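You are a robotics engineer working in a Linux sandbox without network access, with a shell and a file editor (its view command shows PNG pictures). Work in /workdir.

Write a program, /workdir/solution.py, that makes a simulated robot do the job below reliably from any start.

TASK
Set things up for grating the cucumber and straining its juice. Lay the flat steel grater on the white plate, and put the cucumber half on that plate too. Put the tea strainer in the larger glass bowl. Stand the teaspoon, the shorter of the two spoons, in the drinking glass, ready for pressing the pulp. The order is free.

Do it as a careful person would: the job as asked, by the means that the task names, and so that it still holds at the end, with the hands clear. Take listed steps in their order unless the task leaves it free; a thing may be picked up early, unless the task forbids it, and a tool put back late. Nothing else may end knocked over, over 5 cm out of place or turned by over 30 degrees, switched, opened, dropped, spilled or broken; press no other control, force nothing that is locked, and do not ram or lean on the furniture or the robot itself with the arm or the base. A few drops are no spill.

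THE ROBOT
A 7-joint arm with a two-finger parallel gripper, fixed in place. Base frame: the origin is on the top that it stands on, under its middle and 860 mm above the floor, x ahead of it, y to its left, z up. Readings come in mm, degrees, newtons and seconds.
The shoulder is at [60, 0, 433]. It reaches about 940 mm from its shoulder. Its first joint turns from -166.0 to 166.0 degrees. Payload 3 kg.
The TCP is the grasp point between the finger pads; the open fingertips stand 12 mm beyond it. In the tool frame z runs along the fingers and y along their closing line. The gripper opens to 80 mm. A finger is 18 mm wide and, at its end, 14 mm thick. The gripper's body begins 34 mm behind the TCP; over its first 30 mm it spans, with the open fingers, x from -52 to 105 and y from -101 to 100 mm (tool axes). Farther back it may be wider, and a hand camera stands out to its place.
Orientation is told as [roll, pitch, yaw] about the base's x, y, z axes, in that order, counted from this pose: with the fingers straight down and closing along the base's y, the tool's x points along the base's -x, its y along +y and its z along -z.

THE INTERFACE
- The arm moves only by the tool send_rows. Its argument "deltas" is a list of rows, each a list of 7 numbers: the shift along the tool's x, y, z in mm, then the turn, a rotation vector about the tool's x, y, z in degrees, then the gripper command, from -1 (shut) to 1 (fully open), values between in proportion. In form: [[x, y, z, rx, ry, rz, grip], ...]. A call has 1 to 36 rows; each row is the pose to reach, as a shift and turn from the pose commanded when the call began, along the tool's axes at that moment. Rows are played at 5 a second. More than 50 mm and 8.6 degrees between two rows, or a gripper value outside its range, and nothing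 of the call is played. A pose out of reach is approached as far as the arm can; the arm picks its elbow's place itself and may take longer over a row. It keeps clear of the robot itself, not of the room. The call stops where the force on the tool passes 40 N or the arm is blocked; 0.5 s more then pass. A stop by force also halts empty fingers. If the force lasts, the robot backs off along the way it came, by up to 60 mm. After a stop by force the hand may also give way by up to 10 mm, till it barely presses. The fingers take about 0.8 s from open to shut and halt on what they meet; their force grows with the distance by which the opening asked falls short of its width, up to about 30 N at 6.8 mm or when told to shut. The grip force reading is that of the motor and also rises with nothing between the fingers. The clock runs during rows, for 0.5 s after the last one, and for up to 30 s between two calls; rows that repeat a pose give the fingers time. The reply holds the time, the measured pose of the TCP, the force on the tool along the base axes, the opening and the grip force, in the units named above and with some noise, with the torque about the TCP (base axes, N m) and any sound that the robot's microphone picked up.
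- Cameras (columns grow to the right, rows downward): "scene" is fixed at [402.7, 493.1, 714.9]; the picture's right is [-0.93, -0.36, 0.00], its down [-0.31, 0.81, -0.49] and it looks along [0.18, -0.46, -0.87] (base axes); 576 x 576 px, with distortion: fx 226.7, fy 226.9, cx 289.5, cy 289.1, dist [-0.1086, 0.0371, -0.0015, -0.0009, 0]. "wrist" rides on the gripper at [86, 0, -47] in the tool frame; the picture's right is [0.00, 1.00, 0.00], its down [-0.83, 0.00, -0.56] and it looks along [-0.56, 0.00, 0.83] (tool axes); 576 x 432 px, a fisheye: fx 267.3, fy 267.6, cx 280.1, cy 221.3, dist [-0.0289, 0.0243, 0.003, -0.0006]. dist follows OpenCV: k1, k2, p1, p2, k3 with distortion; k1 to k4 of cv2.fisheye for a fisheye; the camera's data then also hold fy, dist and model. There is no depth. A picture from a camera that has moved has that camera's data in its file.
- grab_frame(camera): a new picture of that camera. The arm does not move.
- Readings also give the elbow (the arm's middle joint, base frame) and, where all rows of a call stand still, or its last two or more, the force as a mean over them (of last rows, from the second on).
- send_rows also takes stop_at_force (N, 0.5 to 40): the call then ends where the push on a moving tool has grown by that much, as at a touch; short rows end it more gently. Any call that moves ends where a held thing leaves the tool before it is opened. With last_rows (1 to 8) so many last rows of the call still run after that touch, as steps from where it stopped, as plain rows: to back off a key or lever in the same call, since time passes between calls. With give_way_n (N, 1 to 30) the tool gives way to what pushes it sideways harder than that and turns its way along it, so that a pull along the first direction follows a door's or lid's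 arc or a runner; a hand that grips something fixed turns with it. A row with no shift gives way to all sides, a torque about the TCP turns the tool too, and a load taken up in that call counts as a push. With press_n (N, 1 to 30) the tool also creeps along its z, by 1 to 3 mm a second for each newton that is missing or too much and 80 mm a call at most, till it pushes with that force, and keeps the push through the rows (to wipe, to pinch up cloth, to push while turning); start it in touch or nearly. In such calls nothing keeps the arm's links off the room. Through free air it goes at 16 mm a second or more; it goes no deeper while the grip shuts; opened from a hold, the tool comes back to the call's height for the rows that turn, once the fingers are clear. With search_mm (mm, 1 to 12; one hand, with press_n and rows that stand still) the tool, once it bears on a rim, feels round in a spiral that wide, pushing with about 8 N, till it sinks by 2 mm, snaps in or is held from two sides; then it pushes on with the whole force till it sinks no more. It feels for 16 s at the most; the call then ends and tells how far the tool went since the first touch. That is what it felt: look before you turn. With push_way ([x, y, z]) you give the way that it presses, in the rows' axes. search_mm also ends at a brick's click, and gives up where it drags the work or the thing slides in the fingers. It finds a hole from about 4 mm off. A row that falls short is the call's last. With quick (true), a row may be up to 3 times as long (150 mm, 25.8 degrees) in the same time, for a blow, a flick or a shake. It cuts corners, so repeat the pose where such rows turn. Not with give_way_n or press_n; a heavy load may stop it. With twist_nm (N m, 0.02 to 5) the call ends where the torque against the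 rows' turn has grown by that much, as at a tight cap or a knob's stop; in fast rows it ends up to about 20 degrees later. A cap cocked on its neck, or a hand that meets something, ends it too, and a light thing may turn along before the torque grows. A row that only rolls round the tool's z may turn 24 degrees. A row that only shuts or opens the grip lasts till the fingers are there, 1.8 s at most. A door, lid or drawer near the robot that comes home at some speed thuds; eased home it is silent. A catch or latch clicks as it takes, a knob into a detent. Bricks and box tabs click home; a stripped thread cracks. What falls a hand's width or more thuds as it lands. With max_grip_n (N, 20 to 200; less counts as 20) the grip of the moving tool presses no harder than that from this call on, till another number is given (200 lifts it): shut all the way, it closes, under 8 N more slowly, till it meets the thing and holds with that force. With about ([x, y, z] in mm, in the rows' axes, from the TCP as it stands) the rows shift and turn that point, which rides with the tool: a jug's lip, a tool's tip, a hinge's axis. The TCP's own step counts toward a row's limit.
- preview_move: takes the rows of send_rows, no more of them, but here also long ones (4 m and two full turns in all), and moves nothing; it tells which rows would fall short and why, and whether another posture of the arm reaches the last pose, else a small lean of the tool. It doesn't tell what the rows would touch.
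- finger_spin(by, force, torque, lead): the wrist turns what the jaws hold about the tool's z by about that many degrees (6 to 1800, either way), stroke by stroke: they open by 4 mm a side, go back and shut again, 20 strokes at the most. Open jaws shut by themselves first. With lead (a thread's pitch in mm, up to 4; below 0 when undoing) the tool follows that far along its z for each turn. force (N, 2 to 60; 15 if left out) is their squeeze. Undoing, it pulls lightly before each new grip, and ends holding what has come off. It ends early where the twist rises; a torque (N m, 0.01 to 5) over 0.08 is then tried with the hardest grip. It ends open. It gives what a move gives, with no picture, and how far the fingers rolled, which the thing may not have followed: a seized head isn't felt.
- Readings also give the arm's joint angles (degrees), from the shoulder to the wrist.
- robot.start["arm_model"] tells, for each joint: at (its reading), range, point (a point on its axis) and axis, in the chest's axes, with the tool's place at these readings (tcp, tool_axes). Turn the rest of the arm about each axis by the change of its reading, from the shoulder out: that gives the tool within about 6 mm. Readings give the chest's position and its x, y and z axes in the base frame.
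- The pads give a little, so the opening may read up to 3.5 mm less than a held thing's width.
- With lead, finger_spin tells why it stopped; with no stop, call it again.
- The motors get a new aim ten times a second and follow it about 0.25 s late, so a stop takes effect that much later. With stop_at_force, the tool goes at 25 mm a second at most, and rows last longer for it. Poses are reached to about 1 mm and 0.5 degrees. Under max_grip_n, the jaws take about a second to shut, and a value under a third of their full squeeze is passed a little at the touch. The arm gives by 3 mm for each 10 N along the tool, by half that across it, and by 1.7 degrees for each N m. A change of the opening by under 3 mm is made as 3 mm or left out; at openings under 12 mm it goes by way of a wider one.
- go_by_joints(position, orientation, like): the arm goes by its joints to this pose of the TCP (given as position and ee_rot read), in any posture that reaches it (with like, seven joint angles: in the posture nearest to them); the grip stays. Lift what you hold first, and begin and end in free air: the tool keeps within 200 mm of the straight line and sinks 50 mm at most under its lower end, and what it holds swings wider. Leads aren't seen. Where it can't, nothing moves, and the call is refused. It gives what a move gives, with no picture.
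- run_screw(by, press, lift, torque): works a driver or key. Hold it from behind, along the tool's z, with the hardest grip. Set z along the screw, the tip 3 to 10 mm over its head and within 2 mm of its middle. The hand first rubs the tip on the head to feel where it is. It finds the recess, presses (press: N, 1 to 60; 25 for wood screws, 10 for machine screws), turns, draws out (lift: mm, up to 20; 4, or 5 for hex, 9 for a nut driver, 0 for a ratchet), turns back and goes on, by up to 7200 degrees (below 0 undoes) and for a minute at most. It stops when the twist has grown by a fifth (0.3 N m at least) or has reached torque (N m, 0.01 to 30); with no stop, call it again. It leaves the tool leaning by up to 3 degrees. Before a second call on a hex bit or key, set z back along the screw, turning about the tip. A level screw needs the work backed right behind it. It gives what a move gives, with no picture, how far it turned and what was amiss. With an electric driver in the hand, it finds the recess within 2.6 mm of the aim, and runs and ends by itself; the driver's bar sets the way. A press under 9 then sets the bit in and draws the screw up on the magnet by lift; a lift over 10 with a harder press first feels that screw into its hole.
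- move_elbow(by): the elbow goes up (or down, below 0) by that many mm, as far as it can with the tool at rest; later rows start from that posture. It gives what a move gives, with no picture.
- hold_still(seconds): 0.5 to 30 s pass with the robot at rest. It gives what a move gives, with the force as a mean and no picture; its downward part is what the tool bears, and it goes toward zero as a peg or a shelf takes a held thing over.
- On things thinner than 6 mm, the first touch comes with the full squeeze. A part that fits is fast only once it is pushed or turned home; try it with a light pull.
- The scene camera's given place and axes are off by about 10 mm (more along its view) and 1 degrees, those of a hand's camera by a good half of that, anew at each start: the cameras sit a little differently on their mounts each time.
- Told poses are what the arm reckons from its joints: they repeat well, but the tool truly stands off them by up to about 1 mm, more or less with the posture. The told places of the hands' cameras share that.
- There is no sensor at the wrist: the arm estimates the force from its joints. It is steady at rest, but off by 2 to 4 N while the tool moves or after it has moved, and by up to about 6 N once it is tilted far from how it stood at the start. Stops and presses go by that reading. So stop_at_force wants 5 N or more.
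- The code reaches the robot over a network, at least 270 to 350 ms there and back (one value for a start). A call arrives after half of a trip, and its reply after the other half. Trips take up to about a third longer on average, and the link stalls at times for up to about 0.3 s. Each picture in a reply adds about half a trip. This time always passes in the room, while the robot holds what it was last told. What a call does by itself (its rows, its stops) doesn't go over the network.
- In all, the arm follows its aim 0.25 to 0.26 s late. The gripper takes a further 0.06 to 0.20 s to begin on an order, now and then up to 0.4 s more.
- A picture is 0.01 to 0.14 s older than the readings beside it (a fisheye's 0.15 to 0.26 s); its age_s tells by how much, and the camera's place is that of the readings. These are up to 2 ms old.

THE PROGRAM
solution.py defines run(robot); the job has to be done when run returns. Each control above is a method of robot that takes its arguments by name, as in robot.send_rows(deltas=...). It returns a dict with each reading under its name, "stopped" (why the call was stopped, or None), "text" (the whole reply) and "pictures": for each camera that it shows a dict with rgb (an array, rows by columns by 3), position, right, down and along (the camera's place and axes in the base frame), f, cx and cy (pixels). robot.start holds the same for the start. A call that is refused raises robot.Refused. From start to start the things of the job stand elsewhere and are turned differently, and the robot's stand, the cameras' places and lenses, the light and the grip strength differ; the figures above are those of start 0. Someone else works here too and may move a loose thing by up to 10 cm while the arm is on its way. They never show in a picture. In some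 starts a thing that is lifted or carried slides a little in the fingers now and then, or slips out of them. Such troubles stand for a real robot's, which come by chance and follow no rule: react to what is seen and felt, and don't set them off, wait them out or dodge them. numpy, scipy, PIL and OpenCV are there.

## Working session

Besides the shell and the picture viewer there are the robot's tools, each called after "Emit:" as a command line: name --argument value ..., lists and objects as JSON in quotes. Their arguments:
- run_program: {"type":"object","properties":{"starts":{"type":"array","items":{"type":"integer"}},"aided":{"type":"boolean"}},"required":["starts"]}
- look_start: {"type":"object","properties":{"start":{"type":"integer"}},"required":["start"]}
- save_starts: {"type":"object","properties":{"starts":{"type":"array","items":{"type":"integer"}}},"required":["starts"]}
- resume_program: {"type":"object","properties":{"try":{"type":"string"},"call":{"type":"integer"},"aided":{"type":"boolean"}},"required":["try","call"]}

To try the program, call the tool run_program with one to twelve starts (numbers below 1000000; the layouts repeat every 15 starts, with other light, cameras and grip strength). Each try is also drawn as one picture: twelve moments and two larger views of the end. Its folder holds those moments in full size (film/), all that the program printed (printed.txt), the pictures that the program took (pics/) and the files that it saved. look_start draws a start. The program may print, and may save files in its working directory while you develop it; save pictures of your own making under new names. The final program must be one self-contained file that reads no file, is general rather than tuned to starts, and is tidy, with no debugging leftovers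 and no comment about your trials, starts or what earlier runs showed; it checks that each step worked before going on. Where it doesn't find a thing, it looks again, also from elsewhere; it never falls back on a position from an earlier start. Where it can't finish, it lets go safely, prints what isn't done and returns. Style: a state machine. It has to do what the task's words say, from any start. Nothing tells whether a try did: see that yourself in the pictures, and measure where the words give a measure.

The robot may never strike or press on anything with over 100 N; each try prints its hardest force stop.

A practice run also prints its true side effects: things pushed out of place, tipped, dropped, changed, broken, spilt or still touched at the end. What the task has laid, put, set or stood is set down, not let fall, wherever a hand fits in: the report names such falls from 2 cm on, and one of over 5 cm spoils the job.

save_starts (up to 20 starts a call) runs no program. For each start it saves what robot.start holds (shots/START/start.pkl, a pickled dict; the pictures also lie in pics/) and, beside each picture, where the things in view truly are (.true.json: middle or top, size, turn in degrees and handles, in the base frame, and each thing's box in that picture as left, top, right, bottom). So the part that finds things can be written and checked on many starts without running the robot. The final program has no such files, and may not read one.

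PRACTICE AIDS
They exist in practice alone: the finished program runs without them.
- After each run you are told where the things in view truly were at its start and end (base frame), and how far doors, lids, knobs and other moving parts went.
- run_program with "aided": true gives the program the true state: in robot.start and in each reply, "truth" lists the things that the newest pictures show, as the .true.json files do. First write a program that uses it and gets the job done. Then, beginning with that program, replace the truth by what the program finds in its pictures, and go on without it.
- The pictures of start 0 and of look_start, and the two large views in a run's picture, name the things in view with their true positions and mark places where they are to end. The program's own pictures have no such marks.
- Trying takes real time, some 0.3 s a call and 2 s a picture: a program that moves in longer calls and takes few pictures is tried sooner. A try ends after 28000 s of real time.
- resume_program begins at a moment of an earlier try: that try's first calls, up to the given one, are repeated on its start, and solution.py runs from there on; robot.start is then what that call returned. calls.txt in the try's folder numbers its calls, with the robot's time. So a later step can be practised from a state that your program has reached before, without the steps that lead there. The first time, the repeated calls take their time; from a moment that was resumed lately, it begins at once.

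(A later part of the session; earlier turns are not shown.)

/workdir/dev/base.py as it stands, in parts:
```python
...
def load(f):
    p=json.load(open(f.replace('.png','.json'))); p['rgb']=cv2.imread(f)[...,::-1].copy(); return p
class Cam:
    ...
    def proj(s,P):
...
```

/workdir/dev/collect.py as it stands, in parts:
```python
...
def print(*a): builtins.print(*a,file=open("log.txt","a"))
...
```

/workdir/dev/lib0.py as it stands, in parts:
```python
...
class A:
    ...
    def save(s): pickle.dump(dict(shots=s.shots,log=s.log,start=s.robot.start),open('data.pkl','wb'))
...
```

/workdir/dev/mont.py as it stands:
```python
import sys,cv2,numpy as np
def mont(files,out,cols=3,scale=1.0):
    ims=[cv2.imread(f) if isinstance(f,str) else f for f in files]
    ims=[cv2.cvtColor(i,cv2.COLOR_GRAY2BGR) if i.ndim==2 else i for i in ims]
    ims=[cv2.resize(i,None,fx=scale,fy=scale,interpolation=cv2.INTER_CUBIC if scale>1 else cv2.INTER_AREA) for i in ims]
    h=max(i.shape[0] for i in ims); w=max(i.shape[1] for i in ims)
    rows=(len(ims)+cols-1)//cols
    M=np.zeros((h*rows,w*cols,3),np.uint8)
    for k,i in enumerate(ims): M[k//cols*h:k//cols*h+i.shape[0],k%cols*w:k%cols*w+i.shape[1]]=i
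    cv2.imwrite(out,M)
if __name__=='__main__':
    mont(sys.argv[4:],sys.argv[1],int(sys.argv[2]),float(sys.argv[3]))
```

Emit:
run_program --starts '[0,1,2,3,4,5,6,7,8,9,10,11]' --aided true

```text
start 0: the program ran to its end; ended at 124 s after 74 calls; force stops 0; side effects: none; picture: runs/005_start0/film.png
truly, at the start (base frame, mm): grater middle [730.0, 50.0, 2.0], turned -9.0 degrees; plate middle [462.0, 289.0, 11.0], turned -168.0 degrees; cucumber half middle [565.0, -62.0, 19.0], turned -127.0 degrees; tea strainer middle [421.0, 100.0, 24.0], turned -177.0 degrees; large glass bowl middle [203.0, 461.0, 35.0], turned -5.0 degrees; teaspoon middle [823.0, 24.0, 7.0], turned -89.0 degrees; tumbler middle [780.0, 324.0, 46.0], turned -42.0 degrees
truly, at the end (base frame, mm): grater middle [730.0, 50.0, 2.0], turned -9.0 degrees; plate middle [462.0, 289.0, 11.0], turned -168.0 degrees; tea strainer middle [421.0, 100.0, 24.0], turned -177.0 degrees; large glass bowl middle [203.0, 461.0, 35.0], turned -5.0 degrees; tumbler middle [780.0, 324.0, 46.0], turned -42.0 degrees; spoon middle [885.0, 222.0, 9.0], turned 93.0 degrees; small glass bowl middle [250.0, 202.0, 24.0], turned 0.0 degrees; mask brush middle [946.0, 203.0, 4.0], turned 98.0 degrees; lid middle [570.0, 567.0, 86.0], turned -6.0 degrees; gram flour jar middle [570.0, 567.0, 45.0], turned -6.0 degrees; rose water bottle middle [450.0, 562.0, 74.0], turned 8.0 degrees; lid middle [685.0, 577.0, 86.0], turned -6.0 degrees; brown sugar jar middle [685.0, 577.0, 45.0], turned -6.0 degrees; lid middle [450.0, 562.0, 144.0], turned 8.0 degrees
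truly, parts that move: kitchen scale tare button slides from 0 (shut) to 2 (open) mm: -0 at the start, -0 to -0 on the way, -0 at the end

start 1: the program ran to its end; ended at 116 s after 69 calls; force stops 0; side effects: none; picture: runs/005_start1/film.png
truly, at the start (base frame, mm): grater middle [863.0, 36.0, 2.0], turned 73.0 degrees; plate middle [419.0, 326.0, 11.0], turned 91.0 degrees; cucumber half middle [501.0, 125.0, 19.0], turned -79.0 degrees; tea strainer middle [412.0, -62.0, 24.0], turned 1.0 degrees; large glass bowl middle [193.0, 463.0, 35.0], turned -98.0 degrees; teaspoon middle [734.0, 236.0, 7.0], turned 108.0 degrees; tumbler middle [616.0, 393.0, 46.0], turned -129.0 degrees; small glass bowl middle [200.0, 266.0, 24.0], turned 0.0 degrees
truly, at the end (base frame, mm): grater middle [863.0, 36.0, 2.0], turned 73.0 degrees; plate middle [419.0, 326.0, 11.0], turned 91.0 degrees; cucumber half middle [501.0, 125.0, 19.0], turned -79.0 degrees; tea strainer middle [412.0, -62.0, 24.0], turned 1.0 degrees; large glass bowl middle [193.0, 463.0, 35.0], turned -98.0 degrees; teaspoon middle [734.0, 236.0, 7.0], turned 108.0 degrees; tumbler middle [616.0, 393.0, 46.0], turned -129.0 degrees; spoon middle [835.0, 286.0, 9.0], turned 93.0 degrees; mask brush middle [896.0, 267.0, 4.0], turned 98.0 degrees; small glass bowl middle [200.0, 266.0, 24.0], turned 0.0 degrees
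truly, parts that move: kitchen scale tare button slides from 0 (shut) to 2 (open) mm: -0 at the start, -0 to -0 on the way, -0 at the end

start 2: the program ran to its end; ended at 134 s after 72 calls; force stops 0; side effects: none; picture: runs/005_start2/film.png
truly, at the start (base frame, mm): grater middle [447.0, -456.0, 2.0], turned -40.0 degrees; plate middle [376.0, -210.0, 11.0], turned -48.0 degrees; cucumber half middle [289.0, -394.0, 19.0], turned -165.0 degrees; tea strainer middle [119.0, -194.0, 24.0], turned -148.0 degrees; large glass bowl middle [384.0, 155.0, 35.0], turned -33.0 degrees; teaspoon middle [593.0, -571.0, 7.0], turned -17.0 degrees; tumbler middle [581.0, -142.0, 46.0], turned 2.0 degrees; oil dropper bottle middle [634.0, 153.0, 610.0], turned -55.0 degrees; oil dropper bottle middle [676.0, 111.0, 610.0], turned -49.0 degrees; coffee jar middle [556.0, 214.0, 617.0], turned -18.0 degrees; lid middle [619.0, 125.0, 144.0], turned -37.0 degrees; clay mask jar middle [740.0, 47.0, 595.0], turned -43.0 degrees; lid middle [634.0, 153.0, 645.0], turned -55.0 degrees; lid middle [676.0, 111.0, 645.0], turned -49.0 degrees; lid middle [740.0, 47.0, 618.0], turned -43.0 degrees; lid middle [556.0, 214.0, 659.0], turned -18.0 degrees
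truly, at the end (base frame, mm): grater middle [447.0, -456.0, 2.0], turned -40.0 degrees; plate middle [376.0, -210.0, 11.0], turned -48.0 degrees; cucumber half middle [289.0, -394.0, 19.0], turned -165.0 degrees; tea strainer middle [119.0, -194.0, 24.0], turned -148.0 degrees; large glass bowl middle [384.0, 155.0, 35.0], turned -33.0 degrees; teaspoon middle [593.0, -571.0, 7.0], turned -17.0 degrees; tumbler middle [581.0, -142.0, 46.0], turned 2.0 degrees; spoon middle [687.0, -423.0, 9.0], turned 48.0 degrees; mask brush middle [716.0, -480.0, 4.0], turned 53.0 degrees; small glass bowl middle [223.0, 11.0, 24.0], turned -45.0 degrees
truly, parts that move: kettle switch turns from 0 (shut) to 14 (open) degrees: 0 at the start, 0 to 0 on the way, 0 at the end; kettle lid turns from 0 (shut) to 82 (open) degrees: -0 at the start, -0 to -0 on the way, -0 at the end; kitchen scale tare button slides from 0 (shut) to 2 (open) mm: -0 at the start, -0 to -0 on the way, -0 at the end

start 3: the program ran to its end; ended at 122 s after 74 calls; force stops 0; side effects: none; picture: runs/005_start3/film.png
truly, at the start (base frame, mm): grater middle [859.0, -102.0, 2.0], turned 87.0 degrees; plate middle [498.0, 227.0, 11.0], turned -73.0 degrees; cucumber half middle [559.0, -41.0, 19.0], turned -135.0 degrees; tea strainer middle [334.0, -39.0, 24.0], turned -51.0 degrees; large glass bowl middle [236.0, 454.0, 35.0], turned -104.0 degrees; teaspoon middle [706.0, 106.0, 7.0], turned 99.0 degrees; tumbler middle [703.0, 396.0, 46.0], turned -104.0 degrees
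truly, at the end (base frame, mm): grater middle [859.0, -102.0, 2.0], turned 87.0 degrees; plate middle [498.0, 227.0, 11.0], turned -73.0 degrees; cucumber half middle [559.0, -41.0, 19.0], turned -135.0 degrees; tea strainer middle [334.0, -39.0, 24.0], turned -51.0 degrees; large glass bowl middle [236.0, 454.0, 35.0], turned -104.0 degrees; teaspoon middle [706.0, 106.0, 7.0], turned 99.0 degrees; tumbler middle [703.0, 396.0, 46.0], turned -104.0 degrees; spoon middle [885.0, 175.0, 9.0], turned 93.0 degrees; mask brush middle [946.0, 156.0, 4.0], turned 98.0 degrees; small glass bowl middle [250.0, 155.0, 24.0], turned 0.0 degrees; lid middle [570.0, 520.0, 86.0], turned -6.0 degrees; gram flour jar middle [570.0, 520.0, 45.0], turned -6.0 degrees; lid middle [685.0, 530.0, 86.0], turned -6.0 degrees; brown sugar jar middle [685.0, 530.0, 45.0], turned -6.0 degrees; dip dish middle [990.0, 395.0, 15.0], turned 0.0 degrees; rose water bottle middle [450.0, 515.0, 74.0], turned 8.0 degrees
truly, parts that move: kitchen scale tare button slides from 0 (shut) to 2 (open) mm: -0 at the start, -0 to -0 on the way, -0 at the end

start 4: the program ran to its end; ended at 115 s after 71 calls; force stops 0; side effects: none; picture: runs/005_start4/film.png
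truly, at the start (base frame, mm): grater middle [539.0, -511.0, 2.0], turned -95.0 degrees; plate middle [455.0, -105.0, 11.0], turned 50.0 degrees; cucumber half middle [222.0, -332.0, 19.0], turned 66.0 degrees; tea strainer middle [343.0, -278.0, 24.0], turned -30.0 degrees; large glass bowl middle [519.0, 217.0, 35.0], turned 52.0 degrees; teaspoon middle [603.0, -260.0, 7.0], turned 111.0 degrees; tumbler middle [868.0, -214.0, 46.0], turned 70.0 degrees; coffee jar middle [591.0, 178.0, 617.0], turned -18.0 degrees; green clay jar middle [546.0, 289.0, 617.0], turned -60.0 degrees; oil dropper bottle middle [669.0, 118.0, 610.0], turned -55.0 degrees; oats jar middle [476.0, 328.0, 617.0], turned 13.0 degrees; lid middle [591.0, 178.0, 659.0], turned -18.0 degrees; lid middle [688.0, 123.0, 144.0], turned -37.0 degrees; oil dropper bottle middle [711.0, 75.0, 610.0], turned -49.0 degrees; lid middle [669.0, 118.0, 645.0], turned -55.0 degrees; lid middle [546.0, 289.0, 659.0], turned -60.0 degrees
truly, at the end (base frame, mm): grater middle [539.0, -511.0, 2.0], turned -95.0 degrees; plate middle [455.0, -105.0, 11.0], turned 50.0 degrees; cucumber half middle [222.0, -332.0, 19.0], turned 66.0 degrees; tea strainer middle [343.0, -278.0, 24.0], turned -30.0 degrees; large glass bowl middle [519.0, 217.0, 35.0], turned 52.0 degrees; teaspoon middle [603.0, -260.0, 7.0], turned 111.0 degrees; tumbler middle [868.0, -214.0, 46.0], turned 70.0 degrees; spoon middle [755.0, -425.0, 9.0], turned 48.0 degrees; mask brush middle [784.0, -482.0, 4.0], turned 53.0 degrees; small glass bowl middle [292.0, 9.0, 24.0], turned -45.0 degrees
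truly, parts that move: kettle switch turns from 0 (shut) to 14 (open) degrees: 0 at the start, 0 to 0 on the way, 0 at the end; kettle lid turns from 0 (shut) to 82 (open) degrees: -0 at the start, -0 to -0 on the way, -0 at the end; kitchen scale tare button slides from 0 (shut) to 2 (open) mm: -0 at the start, -0 to -0 on the way, -0 at the end

start 5: the program ran to its end; ended at 128 s after 73 calls; force stops 0; side effects: none; picture: runs/005_start5/film.png
truly, at the start (base frame, mm): grater middle [17.0, -874.0, 2.0], turned 6.0 degrees; plate middle [191.0, -466.0, 11.0], turned -14.0 degrees; cucumber half middle [-5.0, -688.0, 19.0], turned -115.0 degrees; tea strainer middle [0.0, -200.0, 24.0], turned 0.0 degrees; large glass bowl middle [494.0, -222.0, 35.0], turned -35.0 degrees; teaspoon middle [172.0, -748.0, 7.0], turned -135.0 degrees; tumbler middle [418.0, -532.0, 46.0], turned 96.0 degrees; lid middle [568.0, -450.0, 144.0], turned -82.0 degrees; small glass bowl middle [208.0, -250.0, 24.0], turned -90.0 degrees; rose water bottle middle [568.0, -450.0, 74.0], turned -82.0 degrees
truly, at the end (base frame, mm): grater middle [17.0, -874.0, 2.0], turned 6.0 degrees; plate middle [191.0, -466.0, 11.0], turned -14.0 degrees; cucumber half middle [-5.0, -688.0, 19.0], turned -115.0 degrees; tea strainer middle [0.0, -200.0, 24.0], turned 0.0 degrees; large glass bowl middle [494.0, -222.0, 35.0], turned -35.0 degrees; teaspoon middle [172.0, -748.0, 7.0], turned -135.0 degrees; tumbler middle [418.0, -532.0, 46.0], turned 96.0 degrees; spoon middle [228.0, -885.0, 9.0], turned 3.0 degrees; mask brush middle [208.0, -946.0, 4.0], turned 8.0 degrees; small glass bowl middle [208.0, -250.0, 24.0], turned -90.0 degrees; lid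 middle [573.0, -570.0, 86.0], turned -96.0 degrees; gram flour jar middle [573.0, -570.0, 45.0], turned -96.0 degrees; lid middle [583.0, -685.0, 86.0], turned -96.0 degrees; brown sugar jar middle [583.0, -685.0, 45.0], turned -96.0 degrees; rose water bottle middle [568.0, -450.0, 74.0], turned -82.0 degrees; lid middle [568.0, -450.0, 144.0], turned -82.0 degrees
truly, parts that move: kettle lid turns from 0 (shut) to 82 (open) degrees: -0 at the start, -0 to -0 on the way, -0 at the end; kettle switch turns from 0 (shut) to 14 (open) degrees: 0 at the start, 0 to 0 on the way, 0 at the end; kitchen scale tare button slides from 0 (shut) to 2 (open) mm: -0 at the start, -0 to -0 on the way, -0 at the end

start 6: the program ran to its end; ended at 120 s after 69 calls; force stops 0; side effects: none; picture: runs/005_start6/film.png
truly, at the start (base frame, mm): grater middle [711.0, 24.0, 2.0], turned 160.0 degrees; plate middle [444.0, 209.0, 11.0], turned 155.0 degrees; cucumber half middle [585.0, -41.0, 19.0], turned 0.0 degrees; tea strainer middle [317.0, -42.0, 24.0], turned 132.0 degrees; large glass bowl middle [239.0, 455.0, 35.0], turned 176.0 degrees; teaspoon middle [775.0, 271.0, 7.0], turned 84.0 degrees; tumbler middle [458.0, 514.0, 46.0], turned 58.0 degrees; coffee jar middle [292.0, 594.0, 617.0], turned 27.0 degrees; lid middle [400.0, 621.0, 144.0], turned 8.0 degrees; oil dropper bottle middle [450.0, 606.0, 610.0], turned -4.0 degrees; clay mask jar middle [540.0, 606.0, 595.0], turned 2.0 degrees; lid middle [292.0, 594.0, 659.0], turned 27.0 degrees; lid middle [450.0, 606.0, 645.0], turned -4.0 degrees; lid middle [540.0, 606.0, 618.0], turned 2.0 degrees; rose water bottle middle [400.0, 621.0, 74.0], turned 8.0 degrees;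 lid middle [520.0, 626.0, 86.0], turned -6.0 degrees
truly, at the end (base frame, mm): grater middle [711.0, 24.0, 2.0], turned 160.0 degrees; plate middle [444.0, 209.0, 11.0], turned 155.0 degrees; cucumber half middle [585.0, -41.0, 19.0], turned 0.0 degrees; tea strainer middle [317.0, -42.0, 24.0], turned 132.0 degrees; large glass bowl middle [239.0, 455.0, 35.0], turned 176.0 degrees; teaspoon middle [775.0, 271.0, 7.0], turned 84.0 degrees; tumbler middle [458.0, 514.0, 46.0], turned 58.0 degrees; spoon middle [835.0, 281.0, 9.0], turned 93.0 degrees; mask brush middle [896.0, 262.0, 4.0], turned 98.0 degrees; small glass bowl middle [200.0, 261.0, 24.0], turned 0.0 degrees
truly, parts that move: kitchen scale tare button slides from 0 (shut) to 2 (open) mm: -0 at the start, -0 to -0 on the way, -0 at the end

start 7: the program ran to its end; ended at 111 s after 69 calls; force stops 0; side effects: none; picture: runs/005_start7/film.png
truly, at the start (base frame, mm): grater middle [700.0, -16.0, 2.0], turned 0.0 degrees; plate middle [500.0, 142.0, 11.0], turned 0.0 degrees; cucumber half middle [421.0, -30.0, 19.0], turned 22.0 degrees; tea strainer middle [324.0, 99.0, 24.0], turned -83.0 degrees; large glass bowl middle [172.0, 568.0, 35.0], turned -167.0 degrees; teaspoon middle [828.0, 2.0, 7.0], turned 83.0 degrees; tumbler middle [615.0, 467.0, 46.0], turned 72.0 degrees; coffee jar middle [292.0, 594.0, 617.0], turned 27.0 degrees; lid middle [400.0, 562.0, 144.0], turned 8.0 degrees; oil dropper bottle middle [390.0, 606.0, 610.0], turned -10.0 degrees; small glass bowl middle [200.0, 202.0, 24.0], turned 0.0 degrees; oil dropper bottle middle [450.0, 606.0, 610.0], turned -4.0 degrees; lid middle [390.0, 606.0, 645.0], turned -10.0 degrees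; lid middle [450.0, 606.0, 645.0], turned -4.0 degrees; rose water bottle middle [400.0, 562.0, 74.0], turned 8.0 degrees; clay mask jar middle [540.0, 606.0, 595.0], turned 2.0 degrees
truly, at the end (base frame, mm): grater middle [700.0, -16.0, 2.0], turned 0.0 degrees; plate middle [500.0, 142.0, 11.0], turned 0.0 degrees; cucumber half middle [421.0, -30.0, 19.0], turned 22.0 degrees; tea strainer middle [324.0, 99.0, 24.0], turned -83.0 degrees; large glass bowl middle [172.0, 568.0, 35.0], turned -167.0 degrees; teaspoon middle [828.0, 2.0, 7.0], turned 83.0 degrees; tumbler middle [615.0, 467.0, 46.0], turned 72.0 degrees; spoon middle [835.0, 222.0, 9.0], turned 93.0 degrees; mask brush middle [896.0, 203.0, 4.0], turned 98.0 degrees; small glass bowl middle [200.0, 202.0, 24.0], turned 0.0 degrees
truly, parts that move: kitchen scale tare button slides from 0 (shut) to 2 (open) mm: -0 at the start, -0 to -0 on the way, -0 at the end

start 8: the program ran to its end; ended at 123 s after 70 calls; force stops 0; side effects: none; picture: runs/005_start8/film.png
truly, at the start (base frame, mm): grater middle [875.0, -39.0, 2.0], turned -35.0 degrees; plate middle [557.0, 322.0, 11.0], turned -151.0 degrees; cucumber half middle [655.0, -117.0, 19.0], turned 119.0 degrees; tea strainer middle [231.0, -54.0, 24.0], turned -167.0 degrees; large glass bowl middle [272.0, 482.0, 35.0], turned -152.0 degrees; teaspoon middle [851.0, 197.0, 7.0], turned 176.0 degrees; tumbler middle [820.0, 437.0, 46.0], turned 33.0 degrees; lid middle [537.0, 550.0, 144.0], turned 8.0 degrees; small glass bowl middle [337.0, 190.0, 24.0], turned 0.0 degrees; rose water bottle middle [537.0, 550.0, 74.0], turned 8.0 degrees; lid middle [657.0, 555.0, 86.0], turned -6.0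 degrees; oil dropper bottle middle [490.0, 556.0, 610.0], turned -10.0 degrees; oil dropper bottle middle [550.0, 556.0, 610.0], turned -4.0 degrees; coffee jar middle [392.0, 544.0, 617.0], turned 27.0 degrees; gram flour jar middle [657.0, 555.0, 45.0], turned -6.0 degrees; clay mask jar middle [640.0, 556.0, 595.0], turned 2.0 degrees
truly, at the end (base frame, mm): grater middle [875.0, -39.0, 2.0], turned -35.0 degrees; plate middle [557.0, 322.0, 11.0], turned -151.0 degrees; cucumber half middle [655.0, -117.0, 19.0], turned 119.0 degrees; tea strainer middle [231.0, -54.0, 24.0], turned -167.0 degrees; large glass bowl middle [272.0, 482.0, 35.0], turned -152.0 degrees; teaspoon middle [851.0, 197.0, 7.0], turned 176.0 degrees; tumbler middle [820.0, 437.0, 46.0], turned 33.0 degrees; spoon middle [972.0, 210.0, 9.0], turned 93.0 degrees; mask brush middle [1033.0, 191.0, 4.0], turned 98.0 degrees; small glass bowl middle [337.0, 190.0, 24.0], turned 0.0 degrees
truly, parts that move: kettle lid turns from 0 (shut) to 82 (open) degrees: -0 at the start, -0 to -0 on the way, -0 at the end; kettle switch turns from 0 (shut) to 14 (open) degrees: 0 at the start, 0 to 0 on the way, 0 at the end; kitchen scale tare button slides from 0 (shut) to 2 (open) mm: -0 at the start, -0 to -0 on the way, -0 at the end

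start 9: the program ran to its end; ended at 112 s after 69 calls; force stops 0; side effects: none; picture: runs/005_start9/film.png
truly, at the start (base frame, mm): grater middle [690.0, 94.0, 2.0], turned -30.0 degrees; plate middle [423.0, 226.0, 11.0], turned -166.0 degrees; cucumber half middle [547.0, 14.0, 19.0], turned 121.0 degrees; tea strainer middle [368.0, -84.0, 24.0], turned -84.0 degrees; large glass bowl middle [252.0, 531.0, 35.0], turned -68.0 degrees; teaspoon middle [699.0, 309.0, 7.0], turned -38.0 degrees; tumbler middle [676.0, 472.0, 46.0], turned 58.0 degrees; clay mask jar middle [540.0, 556.0, 595.0], turned 2.0 degrees; coffee jar middle [292.0, 544.0, 617.0], turned 27.0 degrees; lid middle [400.0, 570.0, 144.0], turned 8.0 degrees; lid middle [390.0, 556.0, 645.0], turned -10.0 degrees; lid middle [540.0, 556.0, 618.0], turned 2.0 degrees; lid middle [292.0, 544.0, 659.0], turned 27.0 degrees; lid middle [520.0, 575.0, 86.0], turned -6.0 degrees; rose water bottle middle [400.0, 570.0, 74.0], turned 8.0 degrees; bag of cotton pads middle [661.0, 552.0, 670.0], turned 8.0 degrees
truly, at the end (base frame, mm): grater middle [690.0, 94.0, 2.0], turned -30.0 degrees; plate middle [423.0, 226.0, 11.0], turned -166.0 degrees; cucumber half middle [547.0, 14.0, 19.0], turned 121.0 degrees; tea strainer middle [368.0, -84.0, 24.0], turned -84.0 degrees; large glass bowl middle [252.0, 531.0, 35.0], turned -68.0 degrees; teaspoon middle [699.0, 309.0, 7.0], turned -38.0 degrees; tumbler middle [676.0, 472.0, 46.0], turned 58.0 degrees; spoon middle [835.0, 230.0, 9.0], turned 93.0 degrees; mask brush middle [896.0, 211.0, 4.0], turned 98.0 degrees; small glass bowl middle [200.0, 210.0, 24.0], turned 0.0 degrees
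truly, parts that move: kitchen scale tare button slides from 0 (shut) to 2 (open) mm: -0 at the start, -0 to -0 on the way, -0 at the end

start 10: the program ran to its end; ended at 145 s after 82 calls; force stops 0; side effects: none; picture: runs/005_start10/film.png
truly, at the start (base frame, mm): grater middle [-32.0, -473.0, 2.0], turned 1.0 degrees; plate middle [271.0, -56.0, 11.0], turned 12.0 degrees; cucumber half middle [-82.0, -229.0, 19.0], turned 73.0 degrees; tea strainer middle [78.0, 272.0, 24.0], turned 9.0 degrees; large glass bowl middle [563.0, 161.0, 35.0], turned -156.0 degrees; teaspoon middle [280.0, -346.0, 7.0], turned 74.0 degrees; tumbler middle [413.0, -343.0, 46.0], turned 64.0 degrees; bag of cotton pads middle [602.0, -261.0, 670.0], turned -82.0 degrees; clay mask jar middle [606.0, -140.0, 595.0], turned -88.0 degrees; lid middle [606.0, -140.0, 618.0], turned -88.0 degrees; oil dropper bottle middle [606.0, -50.0, 610.0], turned -94.0 degrees; lid middle [615.0, -264.0, 86.0], turned -96.0 degrees; oil dropper bottle middle [606.0, 10.0, 610.0], turned -100.0 degrees; lid middle [605.0, -149.0, 86.0], turned -96.0 degrees; lid middle [600.0, -29.0, 144.0], turned -82.0 degrees; lid middle [606.0, 10.0, 645.0], turned -100.0 degrees
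truly, at the end (base frame, mm): grater middle [-32.0, -473.0, 2.0], turned 1.0 degrees; plate middle [271.0, -56.0, 11.0], turned 12.0 degrees; cucumber half middle [-82.0, -229.0, 19.0], turned 73.0 degrees; tea strainer middle [78.0, 272.0, 24.0], turned 9.0 degrees; large glass bowl middle [563.0, 161.0, 35.0], turned -156.0 degrees; teaspoon middle [280.0, -346.0, 7.0], turned 74.0 degrees; tumbler middle [424.0, -294.0, 46.0], turned 63.0 degrees; spoon middle [260.0, -464.0, 9.0], turned 3.0 degrees; mask brush middle [240.0, -525.0, 4.0], turned 8.0 degrees; small glass bowl middle [240.0, 171.0, 24.0], turned -90.0 degrees; gram flour jar middle [605.0, -149.0, 45.0], turned -96.0 degrees; lid middle [605.0, -149.0, 86.0], turned -96.0 degrees; brown sugar jar middle [615.0, -264.0, 45.0], turned -96.0 degrees; lid middle [615.0, -264.0, 86.0], turned -96.0 degrees; rose water bottle middle [600.0, -29.0, 74.0], turned -82.0 degrees
truly, parts that move: kitchen scale tare button slides from 0 (shut) to 2 (open) mm: -0 at the start, -0 to -0 on the way, -0 at the end

start 11: the program ran to its end; ended at 114 s after 70 calls; force stops 0; side effects: none; picture: runs/005_start11/film.png
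truly, at the start (base frame, mm): grater middle [842.0, -41.0, 2.0], turned -99.0 degrees; plate middle [520.0, 169.0, 11.0], turned -2.0 degrees; cucumber half middle [462.0, -24.0, 19.0], turned 30.0 degrees; tea strainer middle [264.0, -41.0, 24.0], turned 131.0 degrees; large glass bowl middle [191.0, 505.0, 35.0], turned -99.0 degrees; teaspoon middle [772.0, 156.0, 7.0], turned 70.0 degrees; tumbler middle [673.0, 400.0, 46.0], turned -17.0 degrees; lid middle [450.0, 517.0, 144.0], turned 8.0 degrees; coffee jar middle [342.0, 544.0, 617.0], turned 27.0 degrees; green clay jar middle [232.0, 591.0, 617.0], turned -15.0 degrees; oil dropper bottle middle [440.0, 556.0, 610.0], turned -10.0 degrees; oats jar middle [155.0, 568.0, 617.0], turned 58.0 degrees; rose water bottle middle [450.0, 517.0, 74.0], turned 8.0 degrees; lid middle [342.0, 544.0, 659.0], turned 27.0 degrees; small glass bowl middle [250.0, 157.0, 24.0], turned 0.0 degrees; oil dropper bottle middle [500.0, 556.0, 610.0], turned -4.0 degrees
truly, at the end (base frame, mm): grater middle [842.0, -41.0, 2.0], turned -99.0 degrees; plate middle [520.0, 169.0, 11.0], turned -2.0 degrees; cucumber half middle [462.0, -24.0, 19.0], turned 30.0 degrees; tea strainer middle [264.0, -41.0, 24.0], turned 131.0 degrees; large glass bowl middle [191.0, 505.0, 35.0], turned -99.0 degrees; teaspoon middle [772.0, 156.0, 7.0], turned 70.0 degrees; spoon middle [885.0, 177.0, 9.0], turned 93.0 degrees; mask brush middle [946.0, 158.0, 4.0], turned 98.0 degrees; small glass bowl middle [250.0, 157.0, 24.0], turned 0.0 degrees
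truly, parts that move: kitchen scale tare button slides from 0 (shut) to 2 (open) mm: -0 at the start, -0 to -0 on the way, -0 at the end
```

Emit:
run_program --starts '[13,14]' --aided true

```text
start 13: the program ran to its end; ended at 116 s after 70 calls; force stops 0; side effects: none; picture: runs/006_start13/film.png
truly, at the start (base frame, mm): grater middle [786.0, -73.0, 2.0], turned -98.0 degrees; plate middle [557.0, 124.0, 11.0], turned -90.0 degrees; cucumber half middle [393.0, -74.0, 19.0], turned 100.0 degrees; tea strainer middle [328.0, 81.0, 24.0], turned -178.0 degrees; large glass bowl middle [263.0, 600.0, 35.0], turned 123.0 degrees; teaspoon middle [768.0, 159.0, 7.0], turned -22.0 degrees; tumbler middle [625.0, 430.0, 46.0], turned 36.0 degrees; small glass bowl middle [250.0, 216.0, 24.0], turned 0.0 degrees
truly, at the end (base frame, mm): grater middle [786.0, -73.0, 2.0], turned -98.0 degrees; plate middle [557.0, 124.0, 11.0], turned -90.0 degrees; cucumber half middle [393.0, -74.0, 19.0], turned 100.0 degrees; tea strainer middle [328.0, 81.0, 24.0], turned -178.0 degrees; large glass bowl middle [263.0, 600.0, 35.0], turned 123.0 degrees; teaspoon middle [768.0, 159.0, 7.0], turned -22.0 degrees; tumbler middle [625.0, 430.0, 46.0], turned 36.0 degrees; spoon middle [885.0, 236.0, 9.0], turned 93.0 degrees; mask brush middle [946.0, 217.0, 4.0], turned 98.0 degrees; small glass bowl middle [250.0, 216.0, 24.0], turned 0.0 degrees
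truly, parts that move: kitchen scale tare button slides from 0 (shut) to 2 (open) mm: -0 at the start, -0 to -0 on the way, -0 at the end

start 14: the program ran to its end; ended at 127 s after 71 calls; force stops 0; side effects: none; picture: runs/006_start14/film.png
truly, at the start (base frame, mm): grater middle [926.0, -57.0, 2.0], turned 81.0 degrees; plate middle [626.0, 180.0, 11.0], turned 0.0 degrees; cucumber half middle [620.0, -10.0, 19.0], turned -26.0 degrees; tea strainer middle [268.0, 31.0, 24.0], turned 63.0 degrees; large glass bowl middle [369.0, 442.0, 35.0], turned 50.0 degrees; teaspoon middle [795.0, 239.0, 7.0], turned 107.0 degrees; tumbler middle [760.0, 493.0, 46.0], turned 150.0 degrees; rice flour jar middle [98.0, 586.0, 617.0], turned 12.0 degrees; oats jar middle [205.0, 618.0, 617.0], turned 58.0 degrees; green clay jar middle [282.0, 641.0, 617.0], turned -15.0 degrees; lid middle [98.0, 586.0, 659.0], turned 12.0 degrees; small glass bowl middle [326.0, 240.0, 24.0], turned 0.0 degrees; coffee jar middle [392.0, 594.0, 617.0], turned 27.0 degrees; lid middle [205.0, 618.0, 659.0], turned 58.0 degrees; turmeric jar middle [20.0, 628.0, 617.0], turned -34.0 degrees; face cloth middle [16.0, 502.0, 3.0], its own corners [[-105.0, 365.0, 4.0], [144.0, 378.0, 3.0], [133.0, 630.0, 4.0], [-116.0, 617.0, 4.0]], 100% lying open
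truly, at the end (base frame, mm): grater middle [926.0, -57.0, 2.0], turned 81.0 degrees; plate middle [626.0, 180.0, 11.0], turned 0.0 degrees; cucumber half middle [620.0, -10.0, 19.0], turned -26.0 degrees; tea strainer middle [268.0, 31.0, 24.0], turned 63.0 degrees; large glass bowl middle [369.0, 442.0, 35.0], turned 50.0 degrees; teaspoon middle [795.0, 239.0, 7.0], turned 107.0 degrees; tumbler middle [760.0, 493.0, 46.0], turned 150.0 degrees; spoon middle [961.0, 260.0, 9.0], turned 93.0 degrees; small glass bowl middle [326.0, 240.0, 24.0], turned 0.0 degrees; mask brush middle [1022.0, 241.0, 4.0], turned 98.0 degrees; rose water bottle middle [526.0, 600.0, 74.0], turned 8.0 degrees
truly, parts that move: kettle switch turns from 0 (shut) to 14 (open) degrees: 0 at the start, 0 to 0 on the way, 0 at the end; kettle lid turns from 0 (shut) to 82 (open) degrees: -0 at the start, -0 to -0 on the way, -0 at the end; kitchen scale tare button slides from 0 (shut) to 2 (open) mm: -0 at the start, -0 to -0 on the way, -0 at the end
```

```bash
cd /workdir; ls runs; grep -E "False|NO LOOK|refused" runs/*/log.txt | cut -c1-260 | head -30
```

```text
002_start1
003_start4
004_start12
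005_start0
005_start1
005_start10
005_start11
005_start2
005_start3
005_start4
005_start5
005_start6
005_start7
005_start8
005_start9
006_start13
006_start14
runs/005_start5/log.txt:move refused: it found no way there; nothing moved
runs/005_start5/log.txt:ring -100 False [-38. -73. -69. 164. -74.  73.  49.] [inf] [-38.1 -42.4 -43.7 166.2 -55.3  53.   16.6] 4.2
```

```bash
cd /workdir/dev
cat >> base.py <<'EOF'
def data(i):
    return pickle.load(open(f"/workdir/runs/{'004' if i==12 else '006' if i>12 else '005'}_start{i}/data.pkl",'rb'))
EOF
python3 -c "
from base import *
D=data(3); print([s['tag'] for s in D['shots']])
print([t for s in D['shots'] for t in s['truth'] if t['name'] in('spoon','mask brush','dip dish')][-3:])
mont([s['pic']['rgb'][...,::-1] for s in D['shots'] if s['tag'] in('ring','survey')],'../pics/a.png',4,0.75)"
```

```text
['ring', 'ring', 'ring', 'ring', 'scene', 'survey', 'survey', 'survey', 'survey', 'survey', 'survey', 'survey', 'survey', 'large glass bowl', 'large glass bowl', 'plate', 'plate', 'plate', 'tumbler', 'tumbler', 'teaspoon', 'teaspoon', 'teaspoon', 'grater', 'grater', 'grater', 'cucumber half', 'cucumber half', 'tea strainer', 'tea strainer', 'fingers', 'fingers', 'fingers', 'fingers']
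[{'name': 'spoon', 'centre': [885.0, 175.0, 9.0], 'size': [189.0, 39.0, 18.0], 'yaw': 93.0, 'tilt': 0, 'foot_top_z': [0.0, 18.0], 'handles': [[886.0, 149.0, 8.0]]}, {'name': 'mask brush', 'centre': [946.0, 156.0, 4.0], 'size': [161.0, 23.0, 8.0], 'yaw': 98.0, 'tilt': 0, 'foot_top_z': [0.0, 9.0]}, {'name': 'dip dish', 'centre': [990.0, 395.0, 15.0], 'size': [85.0, 83.0, 30.0], 'yaw': 0.0, 'tilt': 0, 'foot_top_z': [0.0, 30.0]}]
```

View /workdir/pics/a.png

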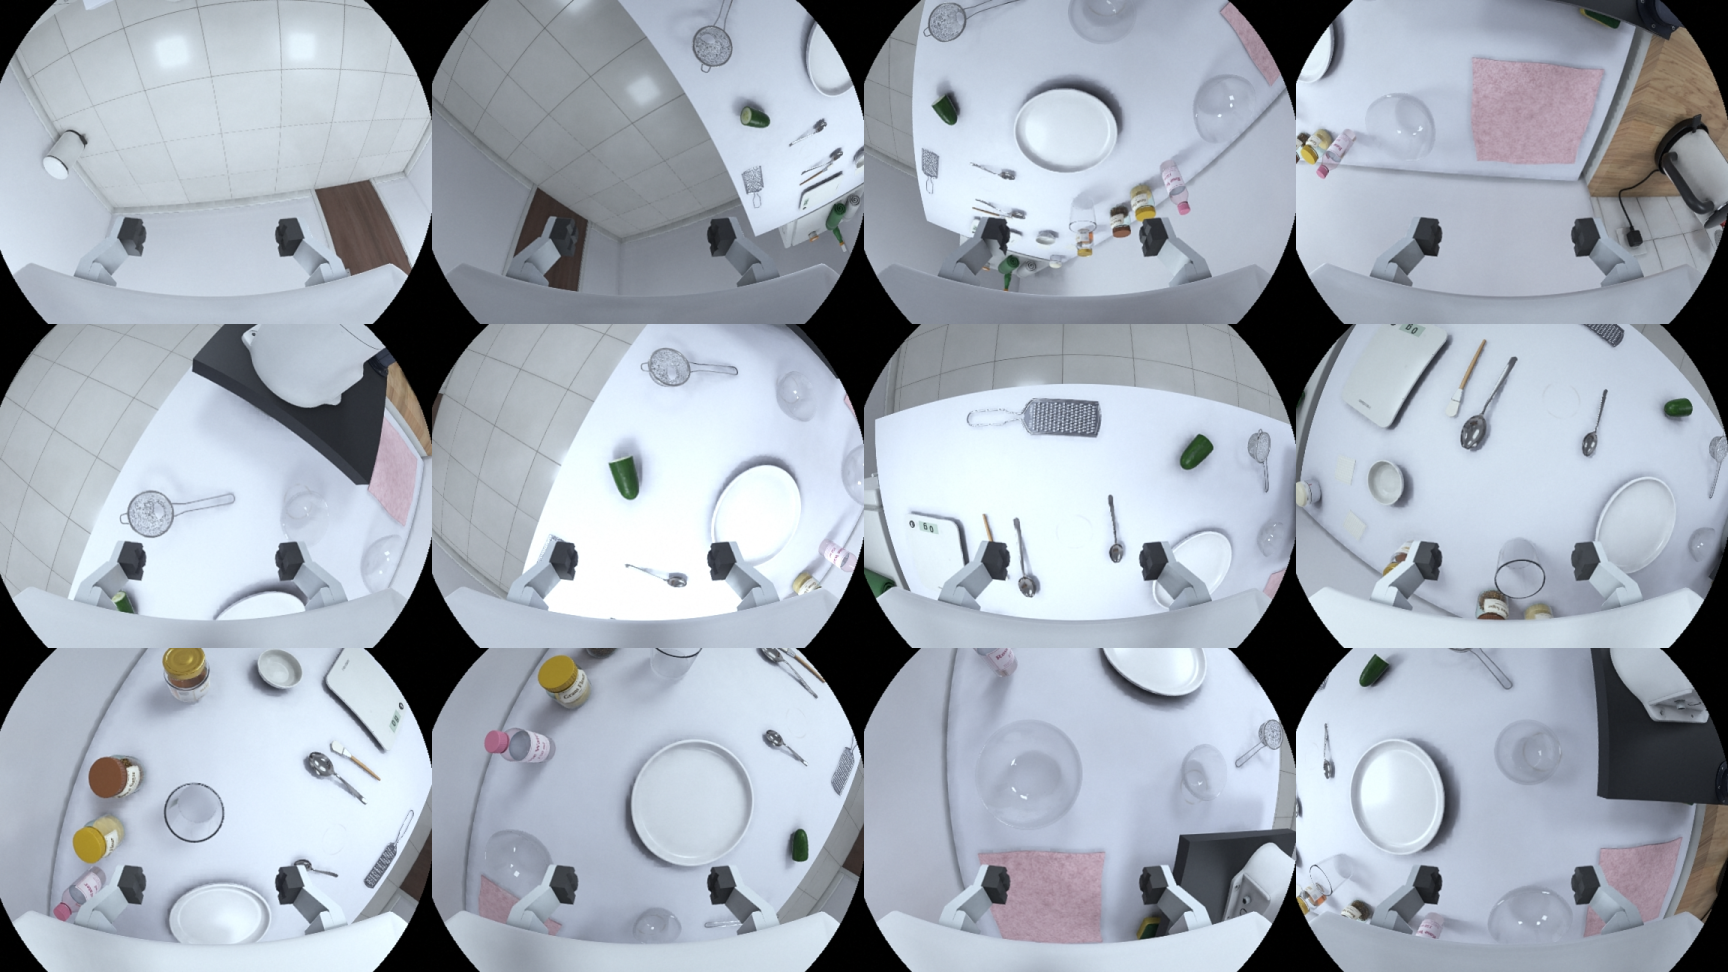

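```bash
cd /workdir/dev; cat > gt.py <<'EOF'
from base import *
from scipy.optimize import least_squares
from scipy import ndimage as ni
def gray(c):
    if not hasattr(c,'g'): c.g=cv2.GaussianBlur(c.rgb.astype(np.float32).mean(2),(0,0),0.8)
    return c.g
def meas(cam,g,P,Tn,rng,kind):
    uv,ok=cam.proj(P); uv2,_=cam.proj(P+Tn*0.5); t=uv2-uv; t/=np.linalg.norm(t,axis=1,keepdims=True); n=np.c_[t[:,1],-t[:,0]]
    s=np.arange(-rng-3,rng+3.01,0.25); q=uv[:,None]+n[:,None]*s[None,:,None]
    pr=np.mean([ni.map_coordinates(g,[(q+t[:,None]*k)[...,1],(q+t[:,None]*k)[...,0]],order=1) for k in(-1.5,0,1.5)],0)
    r=ni.gaussian_filter1d(pr,4,order=2,axis=1)*16 if kind=='ridge' else abs(ni.gaussian_filter1d(pr,2,order=1,axis=1))*4
    r=r[:,12:-12]; k=r.argmax(1); v=r.max(1); ok&=(k>0)&(k<r.shape[1]-1)&(v>3)&(uv[:,1]<275)&(uv[:,1]>6)
    return uv+n*s[12:-12][k][:,None],n,ok
def solve(i):
    D=data(i); S=[s for s in D['shots'] if s['tag'] not in('scene',)]; S=S[:-3]; tb=D['table']
    G=[gray(Cam(s['pic'])) for s in S]
    last={t['name']:t for t in D['start']['truth']}; TR=[]
    for s in S:
        for t in s['truth']: last[t['name']]=t
        TR.append(dict(last))
    a=np.linspace(0,2*np.pi,48,endpoint=False); ring=np.c_[np.cos(a),np.sin(a),0*a]; tang=np.c_[-np.sin(a),np.cos(a),0*a]
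    xs=np.linspace(-300,740,80); ys=np.linspace(-390,-50,20)
    def model(x,k):
        c=np.array(TR[k]['tumbler']['centre'])*[1,1,0]; p=np.array(TR[k]['plate']['centre'])*[1,1,0]
        e=np.c_[xs,-400+x[14]+xs*x[15]/1000,0*xs]@tb[:3,:3].T+tb[:3,3]
        return [(c+[x[6],x[7],91.5+x[8]]+ring*(38.5+x[9]),tang,'ridge'),(p+[x[10],x[11],20+x[12]]+ring*(111+x[13]),tang,'edge'),(e,np.tile(tb[:3,0],(80,1)),'edge')]
    x=np.zeros(16)
    for rng in(14,10,6,4,3,2):
        M=[]
        for k,s in enumerate(S):
            cam=Cam(s['pic'],x[:6])
            for j,(P,Tn,kind) in enumerate(model(x,k)):
                u,n,ok=meas(cam,G[k],P,Tn,rng,kind); ok&=np.linalg.norm(P-cam.C,axis=1)<600
                if ok.sum()>8: M.append((k,j,u[ok],n[ok],ok))
        def res(x):
            r=[]; cams={k:(Cam(S[k]['pic'],x[:6]),model(x,k)) for k in {m[0] for m in M}}
            for k,j,u,n,ok in M: r.append(((cams[k][0].proj(cams[k][1][j][0][ok])[0]-u)*n).sum(1)*(1,0.5,1)[j])
            return np.r_[np.concatenate(r),x[6:9]*2,x[10:13]*1]
        s=least_squares(res,x,loss='cauchy',f_scale=max(0.5,rng/5),max_nfev=10); x=s.x
    print(i,x.round(2).tolist(),np.median(abs(s.fun)).round(2),len(s.fun),flush=True); return x
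if __name__=='__main__':
    X=np.array([solve(i) for i in range(15)]); np.save('gt.npy',X); print(X.mean(0).round(2),X.std(0).round(2))
EOF
time python3 gt.py
```

```text
0 [5.96, -0.3, -3.88, -0.51, 0.26, -0.87, -0.24, -0.35, 0.39, -0.13, -1.81, -0.02, 0.95, -1.35, 4.51, 0.39] 0.24 1083
1 [3.05, -0.46, 1.77, -0.62, -0.01, -0.6, -1.09, 0.51, 0.65, 0.01, -2.55, 1.13, -0.04, -0.45, 6.16, 1.6] 0.25 1066
2 [-1.75, -1.41, -5.61, -0.01, -0.28, 0.12, -0.75, -0.67, -0.65, 0.05, -2.54, 1.39, -0.59, -0.78, 5.05, -0.59] 0.26 1223
3 [0.35, 2.41, -14.68, -0.42, -0.16, -0.15, -0.25, -0.24, -0.14, 0.01, -2.28, 0.6, -0.28, -0.6, 5.73, 0.47] 0.24 1065
4 [2.17, -0.34, -0.64, 0.41, 0.03, 0.19, -0.57, -0.38, 0.03, -0.31, -0.99, 1.01, -1.44, -0.58, 5.6, 0.99] 0.23 978
5 [-2.66, -1.25, -15.02, 0.33, 0.3, 0.5, -0.73, -0.89, -0.3, 0.1, 0.16, 1.62, -0.2, -1.29, 5.9, -3.67] 0.24 1119
6 [-4.94, 4.42, 6.3, -0.41, -0.31, -0.41, -0.69, -0.35, -0.11, 0.12, -2.56, 0.43, -0.33, -0.8, 5.38, 0.83] 0.24 1068
7 [-0.63, 1.22, -8.87, -0.07, 0.2, -0.07, -0.21, -1.59, -0.75, -0.01, -3.0, -1.74, 0.13, -1.13, 3.9, -1.19] 0.23 1126
8 [2.14, 5.08, -3.09, 0.05, -0.29, 0.21, -0.3, -0.41, 0.18, -0.13, -2.62, -0.17, 1.48, -1.51, 5.17, -0.17] 0.23 920
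9 [-4.34, 1.24, 7.65, -0.29, -0.42, -0.46, 0.41, -0.39, 0.05, 0.01, -1.25, 0.19, -1.48, 0.26, 4.86, 0.08] 0.23 897
10 [4.64, 4.39, 1.86, -0.28, -0.35, 0.15, 0.77, -0.23, -0.88, 0.02, 0.37, 0.75, -0.95, 0.07, 6.08, 1.07] 0.28 929
11 [2.27, 4.5, -3.81, 0.03, -0.12, 0.31, 0.29, 0.06, -0.56, 0.23, -1.21, 0.43, -0.95, -0.1, 5.35, -0.18] 0.23 982
12 [-2.34, 3.59, -2.13, -0.47, 0.13, -0.54, 0.26, -0.4, -1.28, 0.11, -2.18, 0.48, -0.13, -1.29, 5.8, -49.78] 0.24 665
13 [3.57, 2.4, -4.9, -0.46, 0.19, 0.07, -0.64, 0.98, 0.06, -0.1, -1.94, 0.85, 1.44, -1.7, 7.22, 2.1] 0.23 1049
14 [7.82, -3.82, -1.09, 0.28, -0.4, 0.23, -0.39, -0.17, -0.15, -0.2, -0.21, 0.12, 0.39, 0.57, 5.53, 0.81] 0.23 1000
[ 1.02  1.44 -3.08 -0.16 -0.08 -0.09 -0.28 -0.3  -0.23 -0.01 -1.64  0.47
 -0.13 -0.71  5.48 -3.15] [ 3.64  2.58  6.24  0.32  0.25  0.38  0.49  0.56  0.49  0.13  1.04  0.77
  0.88  0.66  0.74 12.53]
real	1m7.934s
user	1m53.401s
sys	0m0.446s
```

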